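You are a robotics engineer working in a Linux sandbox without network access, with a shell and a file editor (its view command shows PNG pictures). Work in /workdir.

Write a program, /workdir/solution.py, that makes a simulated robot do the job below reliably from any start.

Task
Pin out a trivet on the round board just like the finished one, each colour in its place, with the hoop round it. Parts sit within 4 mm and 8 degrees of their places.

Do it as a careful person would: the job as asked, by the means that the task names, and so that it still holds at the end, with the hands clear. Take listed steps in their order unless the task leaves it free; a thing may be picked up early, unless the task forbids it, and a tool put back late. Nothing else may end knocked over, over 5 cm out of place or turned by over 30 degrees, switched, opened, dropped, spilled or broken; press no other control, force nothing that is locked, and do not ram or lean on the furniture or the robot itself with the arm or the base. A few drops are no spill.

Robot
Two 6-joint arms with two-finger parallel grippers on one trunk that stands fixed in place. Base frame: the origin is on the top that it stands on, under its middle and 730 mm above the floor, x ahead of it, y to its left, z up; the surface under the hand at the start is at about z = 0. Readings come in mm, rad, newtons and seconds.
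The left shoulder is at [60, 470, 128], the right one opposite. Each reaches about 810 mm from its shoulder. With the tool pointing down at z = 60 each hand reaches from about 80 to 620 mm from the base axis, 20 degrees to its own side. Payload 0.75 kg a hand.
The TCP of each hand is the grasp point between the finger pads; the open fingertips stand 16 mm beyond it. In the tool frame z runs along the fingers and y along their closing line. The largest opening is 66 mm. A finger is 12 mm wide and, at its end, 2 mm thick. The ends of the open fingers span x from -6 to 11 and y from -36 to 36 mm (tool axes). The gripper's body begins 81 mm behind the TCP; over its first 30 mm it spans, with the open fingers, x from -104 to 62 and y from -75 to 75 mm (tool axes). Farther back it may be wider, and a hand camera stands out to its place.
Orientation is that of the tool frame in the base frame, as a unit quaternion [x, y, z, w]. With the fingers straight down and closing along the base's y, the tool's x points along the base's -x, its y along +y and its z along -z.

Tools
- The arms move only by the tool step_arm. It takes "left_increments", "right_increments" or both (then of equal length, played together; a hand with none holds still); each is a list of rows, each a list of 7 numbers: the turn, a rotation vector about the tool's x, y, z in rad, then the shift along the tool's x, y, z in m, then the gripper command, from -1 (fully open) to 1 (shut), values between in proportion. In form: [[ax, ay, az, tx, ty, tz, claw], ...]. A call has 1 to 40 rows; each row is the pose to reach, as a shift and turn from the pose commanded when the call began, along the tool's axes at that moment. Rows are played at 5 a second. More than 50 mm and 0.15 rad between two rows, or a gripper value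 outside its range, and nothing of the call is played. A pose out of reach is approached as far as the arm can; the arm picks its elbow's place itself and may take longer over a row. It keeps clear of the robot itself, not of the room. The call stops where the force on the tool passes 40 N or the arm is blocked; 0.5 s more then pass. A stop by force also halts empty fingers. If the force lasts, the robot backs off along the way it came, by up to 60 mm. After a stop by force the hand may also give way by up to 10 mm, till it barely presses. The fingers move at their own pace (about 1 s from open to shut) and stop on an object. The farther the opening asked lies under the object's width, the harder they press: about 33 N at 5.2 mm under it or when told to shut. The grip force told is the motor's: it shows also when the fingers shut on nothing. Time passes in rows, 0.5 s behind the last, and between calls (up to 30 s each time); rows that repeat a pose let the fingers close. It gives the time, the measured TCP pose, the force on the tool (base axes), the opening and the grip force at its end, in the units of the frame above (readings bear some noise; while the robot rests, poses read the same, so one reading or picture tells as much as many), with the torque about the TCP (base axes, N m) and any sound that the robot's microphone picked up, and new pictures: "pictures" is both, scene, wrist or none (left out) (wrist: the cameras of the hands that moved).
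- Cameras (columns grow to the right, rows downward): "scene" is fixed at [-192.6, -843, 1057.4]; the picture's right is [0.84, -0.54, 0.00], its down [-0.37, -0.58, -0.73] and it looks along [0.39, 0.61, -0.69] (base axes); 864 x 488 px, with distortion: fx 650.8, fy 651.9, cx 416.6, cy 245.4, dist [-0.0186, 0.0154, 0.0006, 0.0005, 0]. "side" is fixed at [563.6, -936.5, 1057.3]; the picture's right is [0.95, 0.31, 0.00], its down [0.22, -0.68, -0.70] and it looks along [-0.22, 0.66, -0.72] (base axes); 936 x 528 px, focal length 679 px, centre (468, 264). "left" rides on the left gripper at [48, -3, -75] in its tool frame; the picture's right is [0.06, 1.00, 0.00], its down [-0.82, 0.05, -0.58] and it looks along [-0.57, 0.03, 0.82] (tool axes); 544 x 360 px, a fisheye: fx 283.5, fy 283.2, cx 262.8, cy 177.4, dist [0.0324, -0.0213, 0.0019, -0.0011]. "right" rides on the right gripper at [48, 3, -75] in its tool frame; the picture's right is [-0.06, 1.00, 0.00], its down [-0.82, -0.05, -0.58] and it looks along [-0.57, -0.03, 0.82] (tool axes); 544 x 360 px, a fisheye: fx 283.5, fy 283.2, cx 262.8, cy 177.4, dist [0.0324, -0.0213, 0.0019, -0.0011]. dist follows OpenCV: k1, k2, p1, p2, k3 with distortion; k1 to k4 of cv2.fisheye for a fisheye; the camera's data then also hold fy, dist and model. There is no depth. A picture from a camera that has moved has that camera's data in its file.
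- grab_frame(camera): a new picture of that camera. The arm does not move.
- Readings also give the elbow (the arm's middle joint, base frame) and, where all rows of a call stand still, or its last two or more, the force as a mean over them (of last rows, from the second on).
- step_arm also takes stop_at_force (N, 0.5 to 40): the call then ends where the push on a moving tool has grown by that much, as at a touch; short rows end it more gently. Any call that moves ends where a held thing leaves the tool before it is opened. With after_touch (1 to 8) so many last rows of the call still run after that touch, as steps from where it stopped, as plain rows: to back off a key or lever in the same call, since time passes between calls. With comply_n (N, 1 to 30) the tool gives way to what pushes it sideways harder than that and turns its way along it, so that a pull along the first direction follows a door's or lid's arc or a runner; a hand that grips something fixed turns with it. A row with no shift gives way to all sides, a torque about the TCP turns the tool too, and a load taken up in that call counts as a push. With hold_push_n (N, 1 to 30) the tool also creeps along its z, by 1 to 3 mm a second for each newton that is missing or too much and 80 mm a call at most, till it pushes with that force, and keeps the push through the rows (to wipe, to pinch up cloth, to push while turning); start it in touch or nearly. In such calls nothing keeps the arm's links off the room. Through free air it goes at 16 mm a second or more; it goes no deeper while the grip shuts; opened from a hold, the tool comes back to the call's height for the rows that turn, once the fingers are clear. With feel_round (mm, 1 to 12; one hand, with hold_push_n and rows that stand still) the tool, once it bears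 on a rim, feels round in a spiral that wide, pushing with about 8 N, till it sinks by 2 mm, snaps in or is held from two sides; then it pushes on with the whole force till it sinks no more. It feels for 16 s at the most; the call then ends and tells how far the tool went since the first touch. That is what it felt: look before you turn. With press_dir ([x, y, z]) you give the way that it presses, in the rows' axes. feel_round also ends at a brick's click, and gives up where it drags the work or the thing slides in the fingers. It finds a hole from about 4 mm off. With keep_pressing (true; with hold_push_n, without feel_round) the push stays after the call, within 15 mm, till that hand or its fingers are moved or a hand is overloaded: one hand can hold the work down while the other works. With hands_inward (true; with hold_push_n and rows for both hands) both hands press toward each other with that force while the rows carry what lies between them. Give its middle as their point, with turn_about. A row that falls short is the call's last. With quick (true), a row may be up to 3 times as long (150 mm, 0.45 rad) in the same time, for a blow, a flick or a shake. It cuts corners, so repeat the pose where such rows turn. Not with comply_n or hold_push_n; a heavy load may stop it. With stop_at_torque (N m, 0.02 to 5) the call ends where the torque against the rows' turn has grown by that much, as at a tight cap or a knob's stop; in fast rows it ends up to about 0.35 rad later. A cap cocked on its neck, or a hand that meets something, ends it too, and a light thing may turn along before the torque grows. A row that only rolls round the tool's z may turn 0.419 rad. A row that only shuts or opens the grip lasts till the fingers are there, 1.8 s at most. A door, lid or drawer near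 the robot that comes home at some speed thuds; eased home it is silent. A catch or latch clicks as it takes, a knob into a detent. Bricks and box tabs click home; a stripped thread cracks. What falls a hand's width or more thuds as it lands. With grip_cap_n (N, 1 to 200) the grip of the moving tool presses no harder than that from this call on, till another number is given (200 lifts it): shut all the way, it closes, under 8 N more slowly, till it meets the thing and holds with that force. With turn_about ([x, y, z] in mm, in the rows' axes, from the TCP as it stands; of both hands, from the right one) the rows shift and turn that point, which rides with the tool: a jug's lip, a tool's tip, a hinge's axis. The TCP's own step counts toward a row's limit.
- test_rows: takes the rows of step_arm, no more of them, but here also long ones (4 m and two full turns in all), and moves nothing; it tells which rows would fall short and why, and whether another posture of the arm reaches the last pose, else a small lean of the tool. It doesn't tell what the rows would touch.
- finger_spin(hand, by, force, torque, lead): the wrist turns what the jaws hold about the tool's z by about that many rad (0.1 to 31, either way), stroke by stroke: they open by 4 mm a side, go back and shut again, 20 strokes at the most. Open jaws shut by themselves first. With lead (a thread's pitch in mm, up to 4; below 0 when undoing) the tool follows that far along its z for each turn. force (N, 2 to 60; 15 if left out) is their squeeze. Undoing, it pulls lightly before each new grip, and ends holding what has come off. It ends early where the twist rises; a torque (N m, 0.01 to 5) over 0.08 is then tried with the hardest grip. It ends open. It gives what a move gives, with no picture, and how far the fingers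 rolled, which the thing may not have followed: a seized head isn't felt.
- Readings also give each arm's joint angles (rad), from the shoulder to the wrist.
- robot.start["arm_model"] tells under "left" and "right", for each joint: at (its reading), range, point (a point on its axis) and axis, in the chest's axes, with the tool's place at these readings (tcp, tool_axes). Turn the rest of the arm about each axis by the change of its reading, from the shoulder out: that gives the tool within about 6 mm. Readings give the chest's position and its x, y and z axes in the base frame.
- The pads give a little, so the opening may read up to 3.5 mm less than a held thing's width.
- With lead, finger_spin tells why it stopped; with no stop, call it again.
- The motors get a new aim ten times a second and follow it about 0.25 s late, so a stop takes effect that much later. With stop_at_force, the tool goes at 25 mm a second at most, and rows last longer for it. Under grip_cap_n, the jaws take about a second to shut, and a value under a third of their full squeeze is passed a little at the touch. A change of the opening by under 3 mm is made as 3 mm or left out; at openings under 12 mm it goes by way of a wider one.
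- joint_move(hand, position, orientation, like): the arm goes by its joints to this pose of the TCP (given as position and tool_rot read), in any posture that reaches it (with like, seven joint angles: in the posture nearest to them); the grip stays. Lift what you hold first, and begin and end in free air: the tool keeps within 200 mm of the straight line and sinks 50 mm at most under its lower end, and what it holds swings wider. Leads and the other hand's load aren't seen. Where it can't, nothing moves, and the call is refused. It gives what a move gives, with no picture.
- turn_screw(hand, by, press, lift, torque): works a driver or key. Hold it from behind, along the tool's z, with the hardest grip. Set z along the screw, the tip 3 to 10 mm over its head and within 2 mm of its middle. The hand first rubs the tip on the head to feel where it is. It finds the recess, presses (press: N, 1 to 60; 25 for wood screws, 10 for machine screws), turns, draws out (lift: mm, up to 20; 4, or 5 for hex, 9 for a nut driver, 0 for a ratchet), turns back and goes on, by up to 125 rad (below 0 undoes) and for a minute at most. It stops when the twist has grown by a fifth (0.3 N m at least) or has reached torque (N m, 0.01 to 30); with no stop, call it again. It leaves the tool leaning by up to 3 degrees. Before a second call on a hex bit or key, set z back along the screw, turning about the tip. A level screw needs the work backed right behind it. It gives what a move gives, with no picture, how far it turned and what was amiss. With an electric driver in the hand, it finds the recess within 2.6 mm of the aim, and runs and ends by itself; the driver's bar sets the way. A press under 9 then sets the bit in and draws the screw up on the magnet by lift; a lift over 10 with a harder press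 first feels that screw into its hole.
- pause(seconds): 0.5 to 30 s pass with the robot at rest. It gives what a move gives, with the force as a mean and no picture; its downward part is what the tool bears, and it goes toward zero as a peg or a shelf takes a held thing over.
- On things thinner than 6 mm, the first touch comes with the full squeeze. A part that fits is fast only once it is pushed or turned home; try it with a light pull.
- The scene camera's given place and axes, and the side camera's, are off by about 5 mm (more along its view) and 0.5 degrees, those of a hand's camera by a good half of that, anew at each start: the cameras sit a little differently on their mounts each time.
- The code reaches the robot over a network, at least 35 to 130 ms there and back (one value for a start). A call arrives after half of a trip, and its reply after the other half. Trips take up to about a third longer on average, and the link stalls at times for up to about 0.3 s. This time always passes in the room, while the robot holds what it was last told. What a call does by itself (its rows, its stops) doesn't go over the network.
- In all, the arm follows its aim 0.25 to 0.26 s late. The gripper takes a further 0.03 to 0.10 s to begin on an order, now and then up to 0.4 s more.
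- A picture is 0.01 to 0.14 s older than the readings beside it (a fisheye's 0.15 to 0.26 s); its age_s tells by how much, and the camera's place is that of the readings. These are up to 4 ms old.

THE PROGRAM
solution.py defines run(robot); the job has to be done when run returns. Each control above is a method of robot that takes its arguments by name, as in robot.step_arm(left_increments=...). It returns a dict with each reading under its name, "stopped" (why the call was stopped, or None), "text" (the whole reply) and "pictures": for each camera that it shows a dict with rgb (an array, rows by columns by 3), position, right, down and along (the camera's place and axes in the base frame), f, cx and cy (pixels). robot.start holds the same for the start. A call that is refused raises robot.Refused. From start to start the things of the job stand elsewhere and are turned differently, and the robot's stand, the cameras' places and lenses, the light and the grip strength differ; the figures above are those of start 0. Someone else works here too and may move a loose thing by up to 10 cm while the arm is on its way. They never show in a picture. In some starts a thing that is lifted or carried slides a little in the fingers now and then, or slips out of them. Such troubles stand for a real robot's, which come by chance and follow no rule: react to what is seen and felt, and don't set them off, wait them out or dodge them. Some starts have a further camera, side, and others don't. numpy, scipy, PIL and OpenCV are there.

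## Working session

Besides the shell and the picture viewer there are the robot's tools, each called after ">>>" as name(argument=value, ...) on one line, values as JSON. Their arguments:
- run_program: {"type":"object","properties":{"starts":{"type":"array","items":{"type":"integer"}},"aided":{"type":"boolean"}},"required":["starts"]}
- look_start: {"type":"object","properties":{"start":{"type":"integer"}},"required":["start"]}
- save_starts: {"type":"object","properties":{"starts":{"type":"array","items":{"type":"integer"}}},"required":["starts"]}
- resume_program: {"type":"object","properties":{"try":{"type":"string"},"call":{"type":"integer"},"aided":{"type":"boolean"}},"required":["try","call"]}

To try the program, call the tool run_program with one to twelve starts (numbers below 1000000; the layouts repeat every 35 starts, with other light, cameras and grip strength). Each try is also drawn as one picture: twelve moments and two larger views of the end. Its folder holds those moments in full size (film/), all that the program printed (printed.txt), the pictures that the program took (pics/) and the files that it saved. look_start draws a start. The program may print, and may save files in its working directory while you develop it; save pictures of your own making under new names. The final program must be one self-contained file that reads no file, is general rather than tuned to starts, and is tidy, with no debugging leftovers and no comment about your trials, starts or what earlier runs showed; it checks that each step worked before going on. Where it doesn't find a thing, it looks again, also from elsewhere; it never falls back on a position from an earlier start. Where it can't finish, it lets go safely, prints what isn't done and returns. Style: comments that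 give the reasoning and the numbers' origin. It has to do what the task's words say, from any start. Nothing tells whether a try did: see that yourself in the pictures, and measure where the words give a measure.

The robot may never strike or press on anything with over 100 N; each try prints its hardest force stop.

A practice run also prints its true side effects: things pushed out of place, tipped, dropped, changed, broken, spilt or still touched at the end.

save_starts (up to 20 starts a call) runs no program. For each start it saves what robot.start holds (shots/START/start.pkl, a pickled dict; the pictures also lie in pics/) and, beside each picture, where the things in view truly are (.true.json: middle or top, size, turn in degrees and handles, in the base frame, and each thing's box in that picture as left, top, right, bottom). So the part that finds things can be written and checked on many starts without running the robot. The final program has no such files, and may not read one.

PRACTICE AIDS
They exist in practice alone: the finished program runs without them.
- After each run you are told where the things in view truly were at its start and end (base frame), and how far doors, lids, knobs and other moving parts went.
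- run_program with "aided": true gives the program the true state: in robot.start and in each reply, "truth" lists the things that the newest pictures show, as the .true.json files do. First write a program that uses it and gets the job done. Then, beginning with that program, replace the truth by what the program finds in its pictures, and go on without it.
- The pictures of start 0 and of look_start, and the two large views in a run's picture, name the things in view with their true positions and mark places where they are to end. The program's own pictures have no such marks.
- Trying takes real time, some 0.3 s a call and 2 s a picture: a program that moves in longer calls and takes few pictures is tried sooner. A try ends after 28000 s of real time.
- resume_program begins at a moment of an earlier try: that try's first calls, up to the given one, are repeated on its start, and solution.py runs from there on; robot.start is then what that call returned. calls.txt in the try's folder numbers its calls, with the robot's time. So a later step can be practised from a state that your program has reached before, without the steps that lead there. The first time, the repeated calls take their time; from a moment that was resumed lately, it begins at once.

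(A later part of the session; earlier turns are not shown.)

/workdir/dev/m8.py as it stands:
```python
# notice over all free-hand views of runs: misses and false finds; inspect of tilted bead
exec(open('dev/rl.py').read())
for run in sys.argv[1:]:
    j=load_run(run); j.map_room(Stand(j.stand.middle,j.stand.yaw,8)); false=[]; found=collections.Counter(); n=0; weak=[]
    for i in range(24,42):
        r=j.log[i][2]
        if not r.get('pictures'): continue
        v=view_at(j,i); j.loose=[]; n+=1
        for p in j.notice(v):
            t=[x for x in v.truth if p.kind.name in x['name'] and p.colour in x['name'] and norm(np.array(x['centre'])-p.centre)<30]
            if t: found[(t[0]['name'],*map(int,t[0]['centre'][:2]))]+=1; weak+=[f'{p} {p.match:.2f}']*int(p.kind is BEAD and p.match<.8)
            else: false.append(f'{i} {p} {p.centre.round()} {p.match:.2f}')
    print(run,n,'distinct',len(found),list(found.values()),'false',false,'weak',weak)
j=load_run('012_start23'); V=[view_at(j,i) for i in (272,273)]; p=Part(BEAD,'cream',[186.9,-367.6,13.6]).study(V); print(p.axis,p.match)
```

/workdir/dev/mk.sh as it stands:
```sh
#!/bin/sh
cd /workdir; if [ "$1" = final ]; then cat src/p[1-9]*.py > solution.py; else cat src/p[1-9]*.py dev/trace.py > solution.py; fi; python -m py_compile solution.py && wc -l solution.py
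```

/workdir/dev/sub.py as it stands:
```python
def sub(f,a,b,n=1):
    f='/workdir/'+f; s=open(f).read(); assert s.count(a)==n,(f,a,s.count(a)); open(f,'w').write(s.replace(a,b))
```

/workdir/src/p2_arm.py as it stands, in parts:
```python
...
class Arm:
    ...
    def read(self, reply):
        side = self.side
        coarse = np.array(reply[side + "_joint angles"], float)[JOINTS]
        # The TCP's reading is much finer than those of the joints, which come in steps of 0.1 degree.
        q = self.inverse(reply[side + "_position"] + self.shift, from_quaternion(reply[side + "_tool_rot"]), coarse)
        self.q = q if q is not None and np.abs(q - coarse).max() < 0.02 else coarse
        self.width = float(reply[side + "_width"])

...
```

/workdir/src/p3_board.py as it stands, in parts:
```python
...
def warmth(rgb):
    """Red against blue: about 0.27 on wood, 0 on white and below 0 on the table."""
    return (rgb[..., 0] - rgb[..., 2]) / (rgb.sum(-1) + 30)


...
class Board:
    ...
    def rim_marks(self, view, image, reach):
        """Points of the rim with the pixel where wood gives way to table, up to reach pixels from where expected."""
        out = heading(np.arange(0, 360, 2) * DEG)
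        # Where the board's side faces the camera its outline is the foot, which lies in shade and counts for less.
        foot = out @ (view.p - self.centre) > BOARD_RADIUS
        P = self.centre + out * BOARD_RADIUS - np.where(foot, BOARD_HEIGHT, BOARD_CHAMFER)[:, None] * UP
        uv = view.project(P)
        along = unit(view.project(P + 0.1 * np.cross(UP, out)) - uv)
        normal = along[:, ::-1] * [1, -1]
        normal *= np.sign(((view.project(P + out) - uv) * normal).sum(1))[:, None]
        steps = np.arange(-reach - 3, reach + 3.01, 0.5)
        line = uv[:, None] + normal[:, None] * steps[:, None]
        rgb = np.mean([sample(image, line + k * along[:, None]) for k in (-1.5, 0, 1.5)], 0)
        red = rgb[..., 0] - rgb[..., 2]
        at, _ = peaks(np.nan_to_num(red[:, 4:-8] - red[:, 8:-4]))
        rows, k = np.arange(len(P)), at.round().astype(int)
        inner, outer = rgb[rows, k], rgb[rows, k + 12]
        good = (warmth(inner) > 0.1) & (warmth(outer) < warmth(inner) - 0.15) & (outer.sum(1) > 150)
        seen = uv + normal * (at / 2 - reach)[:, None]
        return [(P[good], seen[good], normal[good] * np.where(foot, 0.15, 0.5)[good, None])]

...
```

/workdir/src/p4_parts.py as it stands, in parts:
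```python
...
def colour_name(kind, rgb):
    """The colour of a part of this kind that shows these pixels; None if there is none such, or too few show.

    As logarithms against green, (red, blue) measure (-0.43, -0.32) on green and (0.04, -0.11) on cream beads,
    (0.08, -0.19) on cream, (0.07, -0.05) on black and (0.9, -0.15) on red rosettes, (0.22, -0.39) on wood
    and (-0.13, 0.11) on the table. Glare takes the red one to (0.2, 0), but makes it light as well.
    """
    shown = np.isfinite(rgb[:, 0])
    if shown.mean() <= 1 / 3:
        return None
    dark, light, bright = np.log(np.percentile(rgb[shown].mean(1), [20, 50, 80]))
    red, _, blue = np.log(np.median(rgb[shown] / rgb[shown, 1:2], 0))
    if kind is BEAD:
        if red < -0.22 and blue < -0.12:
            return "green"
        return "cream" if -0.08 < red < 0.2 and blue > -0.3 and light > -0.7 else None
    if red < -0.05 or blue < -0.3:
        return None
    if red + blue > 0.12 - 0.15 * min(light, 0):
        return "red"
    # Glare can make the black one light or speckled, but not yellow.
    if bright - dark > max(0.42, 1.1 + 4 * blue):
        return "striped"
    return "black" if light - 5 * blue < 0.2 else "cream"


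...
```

```bash
cd /workdir && python - <<'E'
exec(open('dev/sub.py').read())
f='src/p3_board.py'
sub(f,"about 0.27 on wood, 0 on white and below 0 on the table","about 0.18 on wood, 0 on white and -0.09 on the table")
sub(f,"good = (warmth(inner) > 0.1) &","good = (warmth(inner) > 0.06) &")
sub('src/p4_parts.py',"(0.22, -0.39) on wood\n    and (-0.13, 0.11) on the table","(0.2, -0.38) on wood\n    and (-0.16, 0.13) on the table")
E
sed -i '$d' dev/m8.py
R=$(ls runs | grep -E '^01[234]'); (OMP_NUM_THREADS=1 python dev/m8.py $R > /tmp/a.txt 2>&1 & OMP_NUM_THREADS=1 timeout 560 python dev/plan_test.py $(seq 0 34) > /tmp/b.txt 2>&1; wait); cut -c1-260 /tmp/a.txt; grep -c . /tmp/b.txt; grep -E "FAIL|X/|Error" /tmp/b.txt | cut -c1-300
```

```text
012_start0 16 distinct 14 [6, 5, 4, 3, 5, 2, 3, 5, 3, 3, 5, 4, 2, 1] false [] weak []
012_start17 16 distinct 14 [5, 5, 1, 3, 5, 5, 6, 5, 3, 4, 3, 5, 3, 1] false [] weak ['green bead 0.80', 'green bead 0.76', 'green bead 0.73']
012_start23 16 distinct 13 [2, 1, 2, 5, 3, 4, 6, 3, 3, 4, 7, 2, 2] false [] weak ['green bead 0.77']
012_start4 16 distinct 14 [5, 3, 4, 3, 6, 4, 1, 6, 3, 3, 5, 4, 2, 1] false [] weak ['cream bead 0.79']
013_start114 16 distinct 14 [5, 5, 3, 2, 5, 5, 4, 3, 4, 2, 2, 3, 2, 2] false [] weak ['green bead 0.80', 'green bead 0.78', 'green bead 0.73', 'green bead 0.73', 'green bead 0.71']
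013_start150 16 distinct 14 [1, 2, 3, 4, 3, 2, 5, 6, 3, 3, 5, 6, 2, 2] false [] weak []
013_start187 16 distinct 14 [1, 3, 6, 2, 4, 8, 6, 6, 3, 3, 7, 5, 2, 2] false [] weak ['green bead 0.76', 'cream bead 0.80']
013_start223 16 distinct 14 [4, 1, 3, 4, 6, 5, 5, 6, 3, 3, 5, 8, 2, 2] false [] weak []
013_start265 16 distinct 14 [1, 3, 5, 2, 4, 6, 5, 6, 3, 3, 5, 5, 2, 1] false [] weak ['cream bead 0.71']
013_start301 14 distinct 12 [5, 5, 5, 5, 4, 4, 1, 3, 2, 2, 3, 2] false [] weak []
013_start340 16 distinct 14 [4, 2, 2, 2, 5, 6, 7, 4, 3, 3, 4, 6, 2, 2] false [] weak []
013_start379 16 distinct 14 [5, 3, 6, 5, 6, 6, 4, 5, 3, 3, 4, 5, 2, 2] false [] weak ['cream bead 0.77', 'green bead 0.74', 'cream bead 0.76', 'green bead 0.77']
013_start41 16 distinct 14 [6, 2, 6, 4, 2, 3, 4, 3, 3, 5, 4, 4, 2, 2] false [] weak ['green bead 0.78', 'cream bead 0.73', 'cream bead 0.76']
013_start415 15 distinct 14 [1, 2, 2, 7, 3, 5, 5, 6, 4, 3, 4, 6, 2, 2] false [] weak ['cream bead 0.77']
013_start453 16 distinct 14 [2, 3, 4, 4, 5, 2, 2, 6, 3, 4, 4, 5, 2, 2] false [] weak []
013_start78 16 distinct 14 [2, 4, 3, 4, 1, 6, 4, 6, 3, 3, 5, 6, 2, 1] false [] weak []
014_start526 16 distinct 14 [2, 2, 4, 4, 7, 5, 3, 6, 3, 3, 5, 6, 2, 2] false ['38 cream rosette [218. 209.  10.] 0.59'] weak []
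014_start527 16 distinct 14 [2, 3, 3, 5, 6, 5, 6, 7, 3, 3, 4, 6, 2, 2] false [] weak ['green bead 0.75']
014_start528 16 distinct 14 [4, 6, 5, 4, 2, 6, 3, 6, 3, 3, 4, 5, 2, 1] false [] weak ['cream bead 0.73']
014_start530 16 distinct 14 [4, 2, 3, 4, 4, 4, 3, 6, 3, 3, 6, 3, 2, 1] false [] weak []
014_start532 16 distinct 14 [4, 6, 4, 6, 2, 3, 6, 6, 3, 2, 3, 2, 2, 1] false [] weak []
014_start536 16 distinct 14 [4, 1, 5, 2, 4, 6, 4, 7, 3, 3, 5, 5, 2, 1] false [] weak []
014_start539 15 distinct 14 [7, 3, 4, 4, 2, 3, 6, 4, 3, 3, 5, 3, 2, 2] false [] weak ['cream bead 0.76']
014_start540 15 distinct 14 [7, 4, 4, 5, 2, 4, 4, 4, 3, 3, 4, 3, 1, 1] false [] weak []
014_start541 16 distinct 14 [5, 5, 4, 2, 4, 5, 5, 6, 3, 3, 4, 6, 2, 2] false [] weak ['green bead 0.79']
014_start543 15 distinct 14 [4, 5, 8, 5, 4, 3, 1, 2, 4, 4, 3, 4, 2, 1] false [] weak []
014_start544 16 distinct 14 [2, 4, 3, 3, 6, 5, 4, 6, 3, 3, 4, 6, 2, 2] false [] weak ['green bead 0.79', 'green bead 0.78']
014_start547 16 distinct 14 [3, 6, 5, 7, 7, 8, 4, 3, 3, 4, 4, 2, 2, 2] false [] weak ['cream bead 0.73']
35
17 330 [8, 6] 33 15 l6 l6 l6 l6 l6 l6 l6 r12 l-0 l-0 FAIL(no hand can get at the green bead [250.  -85.    9.5]) r-0 FAIL(no hand can get at the green bead [250.  -85.    9.5]) r-0 rows 1914 10s 
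```

```bash
cd /workdir && dev/mk.sh
```

```text
1984 solution.py
```

>>> run_program(starts=[543,526,547,584,586,587,588,591,592,594,613,625], aided=true)

```text
start 543: the program ran to its end; ended at 955 s after 383 calls; force stops 0; side effects: none; picture: runs/015_start543/film.png
truly, at the start (base frame, mm): striped rosette middle [448.0, 344.0, 25.0], turned 90.0 degrees; cream rosette middle [272.0, 344.0, 25.0], turned 90.0 degrees; red rosette middle [272.0, 256.0, 25.0], turned 90.0 degrees; black rosette middle [360.0, 388.0, 25.0], turned 90.0 degrees; cream rosette middle [447.0, 255.0, 25.0], turned 90.0 degrees; red rosette middle [360.0, 300.0, 25.0], turned 90.0 degrees; black rosette middle [360.0, 212.0, 25.0], turned 90.0 degrees; green bead middle [177.0, 74.0, 8.0], turned -47.0 degrees; cream bead middle [253.0, -410.0, 8.0], turned 35.0 degrees; green bead middle [421.0, -47.0, 8.0], turned -175.0 degrees; cream bead middle [340.0, -123.0, 8.0], turned -179.0 degrees; green bead middle [179.0, -263.0, 8.0], turned -99.0 degrees; cream bead middle [39.0, -264.0, 8.0], turned 82.0 degrees; striped border hoop middle [561.0, -170.0, 8.0], turned 165.0 degrees; finished trivet middle [607.0, 116.0, 114.0], turned -79.0 degrees
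truly, at the end (base frame, mm): striped rosette middle [329.0, 41.0, 21.0], turned 51.0 degrees; cream rosette middle [330.0, -17.0, 21.0], turned 67.0 degrees; red rosette middle [280.0, 69.0, 21.0], turned 61.0 degrees; black rosette middle [281.0, 11.0, 21.0], turned 48.0 degrees; cream rosette middle [330.0, 98.0, 21.0], turned 102.0 degrees; red rosette middle [380.0, 12.0, 21.0], turned 51.0 degrees; black rosette middle [380.0, 69.0, 21.0], turned 83.0 degrees; green bead middle [255.0, 40.0, 26.0], turned -47.0 degrees; cream bead middle [293.0, -26.0, 26.0], turned 81.0 degrees; green bead middle [368.0, 106.0, 26.0], turned 143.0 degrees; cream bead middle [405.0, 40.0, 26.0], turned -166.0 degrees; green bead middle [368.0, -25.0, 26.0], turned -66.0 degrees; cream bead middle [292.0, 106.0, 26.0], turned 39.0 degrees; striped border hoop middle [330.0, 39.0, 26.0], turned -157.0 degrees; black lantern band middle [215.0, -715.0, 15.0], turned -90.0 degrees; narrow openwork band middle [390.0, -720.0, 15.0], turned -90.0 degrees
Trying again for the green bead: the green bead is no longer where it was.
The trivet is pinned out, with the hoop round it.

start 526: the program ran to its end; ended at 1027 s after 392 calls; force stops 0; side effects: none; picture: runs/015_start526/film.png
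truly, at the start (base frame, mm): striped rosette middle [398.0, 344.0, 25.0], turned 90.0 degrees; cream rosette middle [222.0, 344.0, 25.0], turned 90.0 degrees; red rosette middle [222.0, 256.0, 25.0], turned 90.0 degrees; black rosette middle [310.0, 388.0, 25.0], turned 90.0 degrees; cream rosette middle [398.0, 256.0, 25.0], turned 90.0 degrees; red rosette middle [310.0, 300.0, 25.0], turned 90.0 degrees; black rosette middle [310.0, 212.0, 25.0], turned 90.0 degrees; green bead middle [403.0, -1.0, 8.0], turned -21.0 degrees; cream bead middle [92.0, -291.0, 8.0], turned -75.0 degrees; green bead middle [63.0, 96.0, 8.0], turned 24.0 degrees; cream bead middle [89.0, -144.0, 8.0], turned 151.0 degrees; green bead middle [58.0, -339.0, 8.0], turned 76.0 degrees; cream bead middle [170.0, -69.0, 8.0], turned 31.0 degrees; striped border hoop middle [399.0, -262.0, 8.0], turned 15.0 degrees; narrow openwork band middle [340.0, -720.0, 15.0], turned -90.0 degrees; black lantern band middle [165.0, -715.0, 15.0], turned -90.0 degrees
truly, at the end (base frame, mm): striped rosette middle [280.0, 40.0, 21.0], turned 51.0 degrees; cream rosette middle [280.0, -18.0, 21.0], turned 89.0 degrees; red rosette middle [230.0, 69.0, 21.0], turned 80.0 degrees; black rosette middle [230.0, 11.0, 21.0], turned 36.0 degrees; cream rosette middle [280.0, 98.0, 21.0], turned 70.0 degrees; red rosette middle [329.0, 11.0, 21.0], turned 56.0 degrees; black rosette middle [329.0, 68.0, 21.0], turned 79.0 degrees; green bead middle [317.0, 106.0, 26.0], turned -50.0 degrees; cream bead middle [242.0, -24.0, 26.0], turned -72.0 degrees; green bead middle [205.0, 40.0, 26.0], turned 78.0 degrees; cream bead middle [242.0, 105.0, 26.0], turned 134.0 degrees; green bead middle [318.0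, -25.0, 26.0], turned 101.0 degrees; cream bead middle [356.0, 40.0, 26.0], turned 50.0 degrees; striped border hoop middle [280.0, 39.0, 26.0], turned 38.0 degrees; black lantern band middle [165.0, -715.0, 15.0], turned -90.0 degrees; narrow openwork band middle [340.0, -720.0, 15.0], turned -90.0 degrees
Trying again for the green bead: the right arm was stopped: it fell short.
Trying again for the green bead: the right arm was stopped: it fell short.
Trying again for the green bead: the right arm was stopped: it fell short.
The trivet is pinned out, with the hoop round it.

start 547: the program ran to its end; ended at 932 s after 357 calls; force stops 0; side effects: none; picture: runs/015_start547/film.png
truly, at the start (base frame, mm): striped rosette middle [398.0, 344.0, 25.0], turned 90.0 degrees; cream rosette middle [222.0, 344.0, 25.0], turned 90.0 degrees; red rosette middle [222.0, 256.0, 25.0], turned 90.0 degrees; black rosette middle [310.0, 388.0, 25.0], turned 90.0 degrees; cream rosette middle [398.0, 256.0, 25.0], turned 90.0 degrees; red rosette middle [310.0, 300.0, 25.0], turned 90.0 degrees; black rosette middle [310.0, 212.0, 25.0], turned 90.0 degrees; green bead middle [295.0, -94.0, 8.0], turned 128.0 degrees; cream bead middle [358.0, -67.0, 8.0], turned -113.0 degrees; green bead middle [104.0, -279.0, 8.0], turned -3.0 degrees; cream bead middle [483.0, -149.0, 8.0], turned -176.0 degrees; green bead middle [57.0, -141.0, 8.0], turned 159.0 degrees; cream bead middle [100.0, -59.0, 8.0], turned -52.0 degrees; striped border hoop middle [409.0, -305.0, 8.0], turned -162.0 degrees; narrow openwork band middle [340.0, -720.0, 15.0], turned -90.0 degrees; black lantern band middle [165.0, -715.0, 15.0], turned -90.0 degrees
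truly, at the end (base frame, mm): striped rosette middle [280.0, 40.0, 21.0], turned 48.0 degrees; cream rosette middle [280.0, -17.0, 21.0], turned 86.0 degrees; red rosette middle [230.0, 69.0, 21.0], turned 82.0 degrees; black rosette middle [231.0, 11.0, 21.0], turned 43.0 degrees; cream rosette middle [280.0, 98.0, 21.0], turned 68.0 degrees; red rosette middle [329.0, 12.0, 21.0], turned 39.0 degrees; black rosette middle [330.0, 68.0, 21.0], turned 78.0 degrees; green bead middle [318.0, 105.0, 26.0], turned 141.0 degrees; cream bead middle [355.0, 40.0, 26.0], turned -138.0 degrees; green bead middle [317.0, -26.0, 26.0], turned -31.0 degrees; cream bead middle [242.0, -25.0, 26.0], turned -45.0 degrees; green bead middle [204.0, 40.0, 26.0], turned 152.0 degrees; cream bead middle [243.0, 106.0, 26.0], turned -41.0 degrees; striped border hoop middle [278.0, 41.0, 26.0], turned -165.0 degrees; narrow openwork band middle [340.0, -720.0, 15.0], turned -90.0 degrees; black lantern band middle [165.0, -715.0, 15.0], turned -90.0 degrees
Trying again for the green bead: the green bead is no longer where it was.
The trivet is pinned out, with the hoop round it.

start 584: the program ran to its end; ended at 847 s after 354 calls; force stops 0; side effects: none; picture: runs/015_start584/film.png
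truly, at the start (base frame, mm): striped rosette middle [398.0, 344.0, 25.0], turned 90.0 degrees; cream rosette middle [222.0, 344.0, 25.0], turned 90.0 degrees; red rosette middle [222.0, 256.0, 25.0], turned 90.0 degrees; black rosette middle [310.0, 388.0, 25.0], turned 90.0 degrees; cream rosette middle [398.0, 256.0, 25.0], turned 90.0 degrees; red rosette middle [311.0, 300.0, 25.0], turned 91.0 degrees; black rosette middle [310.0, 212.0, 25.0], turned 90.0 degrees; green bead middle [62.0, -162.0, 8.0], turned 1.0 degrees; cream bead middle [291.0, -131.0, 8.0], turned -37.0 degrees; green bead middle [350.0, -61.0, 8.0], turned 74.0 degrees; cream bead middle [173.0, -212.0, 8.0], turned 179.0 degrees; green bead middle [251.0, -347.0, 8.0], turned -16.0 degrees; cream bead middle [137.0, -155.0, 8.0], turned -144.0 degrees; striped border hoop middle [398.0, -284.0, 8.0], turned 0.0 degrees; narrow openwork band middle [340.0, -720.0, 15.0], turned -90.0 degrees; black lantern band middle [165.0, -715.0, 15.0], turned -90.0 degrees
truly, at the end (base frame, mm): striped rosette middle [280.0, 40.0, 21.0], turned 47.0 degrees; cream rosette middle [279.0, -17.0, 21.0], turned 80.0 degrees; red rosette middle [231.0, 69.0, 21.0], turned 59.0 degrees; black rosette middle [230.0, 12.0, 21.0], turned 34.0 degrees; cream rosette middle [280.0, 96.0, 21.0], turned 70.0 degrees; red rosette middle [330.0, 11.0, 21.0], turned 64.0 degrees; black rosette middle [329.0, 68.0, 21.0], turned 81.0 degrees; green bead middle [205.0, 40.0, 26.0], turned 2.0 degrees; cream bead middle [355.0, 40.0, 26.0], turned -28.0 degrees; green bead middle [317.0, 106.0, 26.0], turned 71.0 degrees; cream bead middle [242.0, -25.0, 26.0], turned 67.0 degrees; green bead middle [318.0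, -25.0, 26.0], turned 74.0 degrees; cream bead middle [243.0, 105.0, 26.0], turned -150.0 degrees; striped border hoop middle [281.0, 38.0, 26.0], turned 46.0 degrees; black lantern band middle [165.0, -715.0, 15.0], turned -90.0 degrees; narrow openwork band middle [340.0, -720.0, 15.0], turned -90.0 degrees
The trivet is pinned out, with the hoop round it.

start 586: the program ran to its end; ended at 993 s after 390 calls; force stops 0; side effects: none; picture: runs/015_start586/film.png
truly, at the start (base frame, mm): striped rosette middle [398.0, 344.0, 25.0], turned 90.0 degrees; cream rosette middle [222.0, 344.0, 25.0], turned 90.0 degrees; red rosette middle [222.0, 256.0, 25.0], turned 90.0 degrees; black rosette middle [310.0, 388.0, 25.0], turned 90.0 degrees; cream rosette middle [398.0, 256.0, 25.0], turned 90.0 degrees; red rosette middle [310.0, 300.0, 25.0], turned 90.0 degrees; black rosette middle [310.0, 212.0, 25.0], turned 90.0 degrees; green bead middle [370.0, -101.0, 8.0], turned -138.0 degrees; cream bead middle [175.0, -49.0, 8.0], turned 69.0 degrees; green bead middle [149.0, 74.0, 8.0], turned 90.0 degrees; cream bead middle [429.0, -5.0, 8.0], turned -93.0 degrees; green bead middle [92.0, -18.0, 8.0], turned 110.0 degrees; cream bead middle [179.0, -409.0, 8.0], turned -156.0 degrees; striped border hoop middle [464.0, -247.0, 8.0], turned -168.0 degrees; narrow openwork band middle [340.0, -720.0, 15.0], turned -90.0 degrees; black lantern band middle [165.0, -715.0, 15.0], turned -90.0 degrees
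truly, at the end (base frame, mm): striped rosette middle [280.0, 40.0, 21.0], turned 51.0 degrees; cream rosette middle [281.0, -17.0, 21.0], turned 78.0 degrees; red rosette middle [231.0, 68.0, 21.0], turned 71.0 degrees; black rosette middle [231.0, 11.0, 21.0], turned 41.0 degrees; cream rosette middle [280.0, 96.0, 21.0], turned 70.0 degrees; red rosette middle [330.0, 11.0, 21.0], turned 47.0 degrees; black rosette middle [330.0, 69.0, 21.0], turned 76.0 degrees; green bead middle [317.0, -25.0, 26.0], turned -97.0 degrees; cream bead middle [243.0, 105.0, 26.0], turned 46.0 degrees; green bead middle [317.0, 105.0, 26.0], turned 106.0 degrees; cream bead middle [355.0, 41.0, 26.0], turned -86.0 degrees; green bead middle [205.0, 40.0, 26.0], turned 70.0 degrees; cream bead middle [243.0, -26.0, 26.0], turned -130.0 degrees; striped border hoop middle [280.0, 38.0, 26.0], turned -115.0 degrees; black lantern band middle [165.0, -715.0, 15.0], turned -90.0 degrees; narrow openwork band middle [340.0, -720.0, 15.0], turned -90.0 degrees
Trying again for the striped hoop: the right arm was stopped: it fell short.
The trivet is pinned out, with the hoop round it.

start 587: the program ran to its end; ended at 842 s after 327 calls; force stops 0; side effects: none; picture: runs/015_start587/film.png
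truly, at the start (base frame, mm): striped rosette middle [398.0, 344.0, 25.0], turned 90.0 degrees; cream rosette middle [222.0, 344.0, 25.0], turned 90.0 degrees; red rosette middle [222.0, 256.0, 25.0], turned 90.0 degrees; black rosette middle [310.0, 388.0, 25.0], turned 90.0 degrees; cream rosette middle [398.0, 256.0, 25.0], turned 90.0 degrees; red rosette middle [310.0, 300.0, 25.0], turned 90.0 degrees; black rosette middle [311.0, 212.0, 25.0], turned 92.0 degrees; green bead middle [313.0, -195.0, 8.0], turned -125.0 degrees; cream bead middle [149.0, -59.0, 8.0], turned -99.0 degrees; green bead middle [427.0, 75.0, 8.0], turned -116.0 degrees; cream bead middle [301.0, -254.0, 8.0], turned 141.0 degrees; green bead middle [4.0, -137.0, 8.0], turned 136.0 degrees; cream bead middle [283.0, -117.0, 8.0], turned 13.0 degrees; striped border hoop middle [478.0, -276.0, 8.0], turned -56.0 degrees; finished trivet middle [581.0, 13.0, 114.0], turned -101.0 degrees
truly, at the end (base frame, mm): striped rosette middle [280.0, 40.0, 21.0], turned 43.0 degrees; cream rosette middle [280.0, -17.0, 21.0], turned 79.0 degrees; red rosette middle [230.0, 69.0, 21.0], turned 73.0 degrees; black rosette middle [230.0, 11.0, 21.0], turned 34.0 degrees; cream rosette middle [280.0, 97.0, 21.0], turned 75.0 degrees; red rosette middle [330.0, 11.0, 21.0], turned 54.0 degrees; black rosette middle [330.0, 69.0, 21.0], turned 85.0 degrees; green bead middle [204.0, 40.0, 26.0], turned -94.0 degrees; cream bead middle [242.0, 105.0, 26.0], turned -80.0 degrees; green bead middle [318.0, 106.0, 26.0], turned -125.0 degrees; cream bead middle [242.0, -25.0, 26.0], turned 167.0 degrees; green bead middle [318.0, -26.0, 26.0], turned -179.0 degrees; cream bead middle [355.0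, 40.0, 26.0], turned 17.0 degrees; striped border hoop middle [280.0, 40.0, 26.0], turned -2.0 degrees; black lantern band middle [165.0, -715.0, 15.0], turned -90.0 degrees; narrow openwork band middle [340.0, -720.0, 15.0], turned -90.0 degrees
The trivet is pinned out, with the hoop round it.

start 588: the program ran to its end; ended at 950 s after 381 calls; force stops 0; side effects: none; picture: runs/015_start588/film.png
truly, at the start (base frame, mm): striped rosette middle [398.0, 344.0, 25.0], turned 90.0 degrees; cream rosette middle [222.0, 344.0, 25.0], turned 90.0 degrees; red rosette middle [222.0, 256.0, 25.0], turned 90.0 degrees; black rosette middle [310.0, 388.0, 25.0], turned 90.0 degrees; cream rosette middle [398.0, 256.0, 25.0], turned 90.0 degrees; red rosette middle [310.0, 300.0, 25.0], turned 90.0 degrees; black rosette middle [310.0, 212.0, 25.0], turned 90.0 degrees; green bead middle [152.0, 73.0, 8.0], turned 171.0 degrees; cream bead middle [131.0, -37.0, 8.0], turned -109.0 degrees; green bead middle [342.0, -106.0, 8.0], turned 58.0 degrees; cream bead middle [298.0, -162.0, 8.0], turned -90.0 degrees; green bead middle [276.0, -251.0, 8.0], turned 115.0 degrees; cream bead middle [278.0, -89.0, 8.0], turned 117.0 degrees; striped border hoop middle [546.0, -160.0, 8.0], turned -164.0 degrees; finished trivet middle [562.0, 107.0, 114.0], turned -81.0 degrees
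truly, at the end (base frame, mm): striped rosette middle [280.0, 40.0, 21.0], turned 48.0 degrees; cream rosette middle [280.0, -17.0, 21.0], turned 87.0 degrees; red rosette middle [230.0, 69.0, 21.0], turned 67.0 degrees; black rosette middle [231.0, 11.0, 21.0], turned 40.0 degrees; cream rosette middle [280.0, 97.0, 21.0], turned 87.0 degrees; red rosette middle [330.0, 12.0, 21.0], turned 58.0 degrees; black rosette middle [330.0, 69.0, 21.0], turned 85.0 degrees; green bead middle [317.0, 105.0, 26.0], turned 171.0 degrees; cream bead middle [243.0, 105.0, 26.0], turned -77.0 degrees; green bead middle [204.0, 40.0, 26.0], turned 74.0 degrees; cream bead middle [242.0, -25.0, 26.0], turned -68.0 degrees; green bead middle [318.0, -25.0, 26.0], turned 129.0 degrees; cream bead middle [355.0, 41.0, 26.0], turned 117.0 degrees; striped border hoop middle [280.0, 40.0, 26.0], turned -103.0 degrees; black lantern band middle [165.0, -715.0, 15.0], turned -90.0 degrees; narrow openwork band middle [340.0, -720.0, 15.0], turned -90.0 degrees
Trying again for the cream bead: the cream bead is no longer where it was.
The trivet is pinned out, with the hoop round it.

start 591: the program ran to its end; ended at 908 s after 346 calls; force stops 0; side effects: none; picture: runs/015_start591/film.png
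truly, at the start (base frame, mm): striped rosette middle [348.0, 344.0, 25.0], turned 90.0 degrees; cream rosette middle [172.0, 344.0, 25.0], turned 90.0 degrees; red rosette middle [172.0, 256.0, 25.0], turned 90.0 degrees; black rosette middle [260.0, 388.0, 25.0], turned 90.0 degrees; cream rosette middle [348.0, 256.0, 25.0], turned 90.0 degrees; red rosette middle [260.0, 300.0, 25.0], turned 90.0 degrees; black rosette middle [260.0, 212.0, 25.0], turned 90.0 degrees; green bead middle [75.0, 140.0, 8.0], turned -94.0 degrees; cream bead middle [-14.0, -275.0, 8.0], turned 40.0 degrees; green bead middle [283.0, -165.0, 8.0], turned 105.0 degrees; cream bead middle [303.0, -50.0, 8.0], turned 17.0 degrees; green bead middle [108.0, -68.0, 8.0], turned -79.0 degrees; cream bead middle [1.0, -207.0, 8.0], turned 108.0 degrees; striped border hoop middle [436.0, -264.0, 8.0], turned -9.0 degrees; finished trivet middle [493.0, 62.0, 114.0], turned -85.0 degrees
truly, at the end (base frame, mm): striped rosette middle [230.0, 40.0, 21.0], turned 44.0 degrees; cream rosette middle [230.0, -17.0, 21.0], turned 89.0 degrees; red rosette middle [180.0, 68.0, 21.0], turned 79.0 degrees; black rosette middle [181.0, 11.0, 21.0], turned 39.0 degrees; cream rosette middle [230.0, 97.0, 21.0], turned 112.0 degrees; red rosette middle [280.0, 11.0, 21.0], turned 50.0 degrees; black rosette middle [279.0, 68.0, 21.0], turned 82.0 degrees; green bead middle [267.0, 105.0, 26.0], turned -74.0 degrees; cream bead middle [193.0, -25.0, 26.0], turned 6.0 degrees; green bead middle [267.0, -25.0, 26.0], turned 120.0 degrees; cream bead middle [305.0, 40.0, 26.0], turned 4.0 degrees; green bead middle [154.0, 40.0, 26.0], turned -126.0 degrees; cream bead middle [192.0, 105.0, 26.0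], turned 78.0 degrees; striped border hoop middle [230.0, 39.0, 26.0], turned 47.0 degrees; narrow openwork band middle [290.0, -720.0, 15.0], turned -90.0 degrees; black lantern band middle [115.0, -715.0, 15.0], turned -90.0 degrees
Trying again for the cream bead: no hand can get at the cream bead.
The trivet is pinned out, with the hoop round it.

start 592: the program ran to its end; ended at 864 s after 342 calls; force stops 0; side effects: none; picture: runs/015_start592/film.png
truly, at the start (base frame, mm): striped rosette middle [348.0, 344.0, 25.0], turned 90.0 degrees; cream rosette middle [172.0, 344.0, 25.0], turned 90.0 degrees; red rosette middle [172.0, 256.0, 25.0], turned 90.0 degrees; black rosette middle [260.0, 388.0, 25.0], turned 90.0 degrees; cream rosette middle [348.0, 256.0, 25.0], turned 90.0 degrees; red rosette middle [260.0, 300.0, 25.0], turned 90.0 degrees; black rosette middle [260.0, 212.0, 25.0], turned 90.0 degrees; green bead middle [306.0, -203.0, 8.0], turned -20.0 degrees; cream bead middle [310.0, -72.0, 8.0], turned 101.0 degrees; green bead middle [83.0, 99.0, 8.0], turned -147.0 degrees; cream bead middle [354.0, 53.0, 8.0], turned -178.0 degrees; green bead middle [19.0, -224.0, 8.0], turned -72.0 degrees; cream bead middle [285.0, -421.0, 8.0], turned 85.0 degrees; striped border hoop middle [499.0, -195.0, 8.0], turned -65.0 degrees; finished trivet middle [532.0, 71.0, 114.0], turned -88.0 degrees
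truly, at the end (base frame, mm): striped rosette middle [230.0, 40.0, 21.0], turned 42.0 degrees; cream rosette middle [230.0, -17.0, 21.0], turned 112.0 degrees; red rosette middle [181.0, 69.0, 21.0], turned 84.0 degrees; black rosette middle [180.0, 11.0, 21.0], turned 36.0 degrees; cream rosette middle [231.0, 97.0, 21.0], turned 87.0 degrees; red rosette middle [279.0, 12.0, 21.0], turned 54.0 degrees; black rosette middle [279.0, 69.0, 21.0], turned 75.0 degrees; green bead middle [155.0, 40.0, 26.0], turned 21.0 degrees; cream bead middle [193.0, 105.0, 26.0], turned 99.0 degrees; green bead middle [268.0, 105.0, 26.0], turned 138.0 degrees; cream bead middle [306.0, 40.0, 26.0], turned 135.0 degrees; green bead middle [268.0, -25.0, 26.0], turned -62.0 degrees; cream bead middle [192.0, -25.0, 26.0], turned 135.0 degrees; striped border hoop middle [229.0, 38.0, 26.0], turned -19.0 degrees; narrow openwork band middle [290.0, -720.0, 15.0], turned -90.0 degrees; black lantern band middle [115.0, -715.0, 15.0], turned -90.0 degrees
Trying again for the green bead: the green bead is no longer where it was.
The trivet is pinned out, with the hoop round it.

start 594: the program ran to its end; ended at 918 s after 339 calls; force stops 0; side effects: none; picture: runs/015_start594/film.png
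truly, at the start (base frame, mm): striped rosette middle [398.0, 344.0, 25.0], turned 90.0 degrees; cream rosette middle [222.0, 343.0, 25.0], turned 95.0 degrees; red rosette middle [222.0, 256.0, 25.0], turned 90.0 degrees; black rosette middle [310.0, 388.0, 25.0], turned 90.0 degrees; cream rosette middle [398.0, 256.0, 25.0], turned 90.0 degrees; red rosette middle [310.0, 300.0, 25.0], turned 90.0 degrees; black rosette middle [310.0, 212.0, 25.0], turned 90.0 degrees; green bead middle [227.0, -385.0, 8.0], turned 105.0 degrees; cream bead middle [338.0, -433.0, 8.0], turned 32.0 degrees; green bead middle [139.0, 5.0, 8.0], turned -105.0 degrees; cream bead middle [110.0, -283.0, 8.0], turned -58.0 degrees; green bead middle [165.0, -136.0, 8.0], turned 89.0 degrees; cream bead middle [158.0, -71.0, 8.0], turned 78.0 degrees; striped border hoop middle [395.0, -271.0, 8.0], turned 105.0 degrees; narrow openwork band middle [340.0, -720.0, 15.0], turned -90.0 degrees; black lantern band middle [165.0, -715.0, 15.0], turned -90.0 degrees
truly, at the end (base frame, mm): striped rosette middle [280.0, 40.0, 21.0], turned 49.0 degrees; cream rosette middle [280.0, -17.0, 21.0], turned 89.0 degrees; red rosette middle [230.0, 69.0, 21.0], turned 77.0 degrees; black rosette middle [231.0, 12.0, 21.0], turned 36.0 degrees; cream rosette middle [280.0, 97.0, 21.0], turned 77.0 degrees; red rosette middle [329.0, 11.0, 21.0], turned 43.0 degrees; black rosette middle [330.0, 69.0, 21.0], turned 73.0 degrees; green bead middle [318.0, -26.0, 26.0], turned 89.0 degrees; cream bead middle [243.0, -26.0, 26.0], turned 86.0 degrees; green bead middle [318.0, 105.0, 26.0], turned -123.0 degrees; cream bead middle [243.0, 105.0, 26.0], turned 10.0 degrees; green bead middle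 [204.0, 40.0, 26.0], turned 125.0 degrees; cream bead middle [355.0, 40.0, 26.0], turned 64.0 degrees; striped border hoop middle [279.0, 39.0, 26.0], turned 137.0 degrees; black lantern band middle [165.0, -715.0, 15.0], turned -90.0 degrees; narrow openwork band middle [340.0, -720.0, 15.0], turned -90.0 degrees
The trivet is pinned out, with the hoop round it.

start 613: the program ran to its end; ended at 857 s after 339 calls; force stops 0; side effects: none; picture: runs/015_start613/film.png
truly, at the start (base frame, mm): striped rosette middle [448.0, 344.0, 25.0], turned 90.0 degrees; cream rosette middle [272.0, 344.0, 25.0], turned 90.0 degrees; red rosette middle [272.0, 256.0, 25.0], turned 90.0 degrees; black rosette middle [360.0, 388.0, 25.0], turned 90.0 degrees; cream rosette middle [447.0, 255.0, 25.0], turned 90.0 degrees; red rosette middle [360.0, 300.0, 25.0], turned 90.0 degrees; black rosette middle [360.0, 212.0, 25.0], turned 90.0 degrees; green bead middle [177.0, 74.0, 8.0], turned -47.0 degrees; cream bead middle [253.0, -410.0, 8.0], turned 35.0 degrees; green bead middle [421.0, -47.0, 8.0], turned -175.0 degrees; cream bead middle [340.0, -123.0, 8.0], turned -179.0 degrees; green bead middle [179.0, -263.0, 8.0], turned -99.0 degrees; cream bead middle [39.0, -264.0, 8.0], turned 82.0 degrees; striped border hoop middle [561.0, -170.0, 8.0], turned 165.0 degrees; finished trivet middle [607.0, 116.0, 114.0], turned -79.0 degrees
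truly, at the end (base frame, mm): striped rosette middle [330.0, 41.0, 21.0], turned 55.0 degrees; cream rosette middle [330.0, -17.0, 21.0], turned 68.0 degrees; red rosette middle [281.0, 68.0, 21.0], turned 64.0 degrees; black rosette middle [280.0, 11.0, 21.0], turned 42.0 degrees; cream rosette middle [331.0, 97.0, 21.0], turned 98.0 degrees; red rosette middle [379.0, 11.0, 21.0], turned 41.0 degrees; black rosette middle [379.0, 69.0, 21.0], turned 82.0 degrees; green bead middle [255.0, 40.0, 26.0], turned -55.0 degrees; cream bead middle [292.0, -25.0, 26.0], turned 80.0 degrees; green bead middle [368.0, 105.0, 26.0], turned -178.0 degrees; cream bead middle [405.0, 40.0, 26.0], turned -177.0 degrees; green bead middle [368.0, -26.0, 26.0], turned -23.0 degrees; cream bead middle [292.0, 106.0, 26.0], turned 50.0 degrees; striped border hoop middle [330.0, 41.0, 26.0], turned -156.0 degrees; black lantern band middle [215.0, -715.0, 15.0], turned -90.0 degrees; narrow openwork band middle [390.0, -720.0, 15.0], turned -90.0 degrees
The trivet is pinned out, with the hoop round it.

start 625: the program ran to its end; ended at 1033 s after 384 calls; force stops 0; side effects: none; picture: runs/015_start625/film.png
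truly, at the start (base frame, mm): striped rosette middle [398.0, 344.0, 25.0], turned 90.0 degrees; cream rosette middle [222.0, 344.0, 25.0], turned 90.0 degrees; red rosette middle [222.0, 256.0, 25.0], turned 91.0 degrees; black rosette middle [311.0, 388.0, 25.0], turned 90.0 degrees; cream rosette middle [398.0, 256.0, 25.0], turned 90.0 degrees; red rosette middle [310.0, 300.0, 25.0], turned 90.0 degrees; black rosette middle [310.0, 212.0, 25.0], turned 90.0 degrees; green bead middle [277.0, -136.0, 8.0], turned -68.0 degrees; cream bead middle [96.0, 41.0, 8.0], turned 71.0 degrees; green bead middle [307.0, -368.0, 8.0], turned 49.0 degrees; cream bead middle [130.0, -361.0, 8.0], turned 74.0 degrees; green bead middle [351.0, -76.0, 8.0], turned 67.0 degrees; cream bead middle [116.0, -267.0, 8.0], turned -5.0 degrees; striped border hoop middle [457.0, -305.0, 8.0], turned 164.0 degrees; finished trivet middle [495.0, 4.0, 114.0], turned -82.0 degrees
truly, at the end (base frame, mm): striped rosette middle [280.0, 41.0, 21.0], turned 49.0 degrees; cream rosette middle [280.0, -17.0, 21.0], turned 78.0 degrees; red rosette middle [230.0, 69.0, 21.0], turned 72.0 degrees; black rosette middle [230.0, 11.0, 21.0], turned 39.0 degrees; cream rosette middle [281.0, 97.0, 21.0], turned 78.0 degrees; red rosette middle [330.0, 12.0, 21.0], turned 58.0 degrees; black rosette middle [330.0, 69.0, 21.0], turned 111.0 degrees; green bead middle [205.0, 40.0, 26.0], turned -55.0 degrees; cream bead middle [355.0, 40.0, 26.0], turned -94.0 degrees; green bead middle [317.0, -26.0, 26.0], turned 59.0 degrees; cream bead middle [243.0, -25.0, 26.0], turned 103.0 degrees; green bead middle [317.0, 105.0, 26.0], turned 53.0 degrees; cream bead middle [242.0, 105.0, 26.0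], turned 6.0 degrees; striped border hoop middle [280.0, 41.0, 26.0], turned 169.0 degrees; black lantern band middle [165.0, -715.0, 15.0], turned -90.0 degrees; narrow openwork band middle [340.0, -720.0, 15.0], turned -90.0 degrees
Trying again for the cream bead: the right arm was stopped: it fell short.
Trying again for the cream bead: the right arm was stopped: it fell short.
Trying again for the cream bead: the right arm was stopped: it fell short.
Trying again for the cream bead: the right arm was stopped: it fell short.
The trivet is pinned out, with the hoop round it.
```

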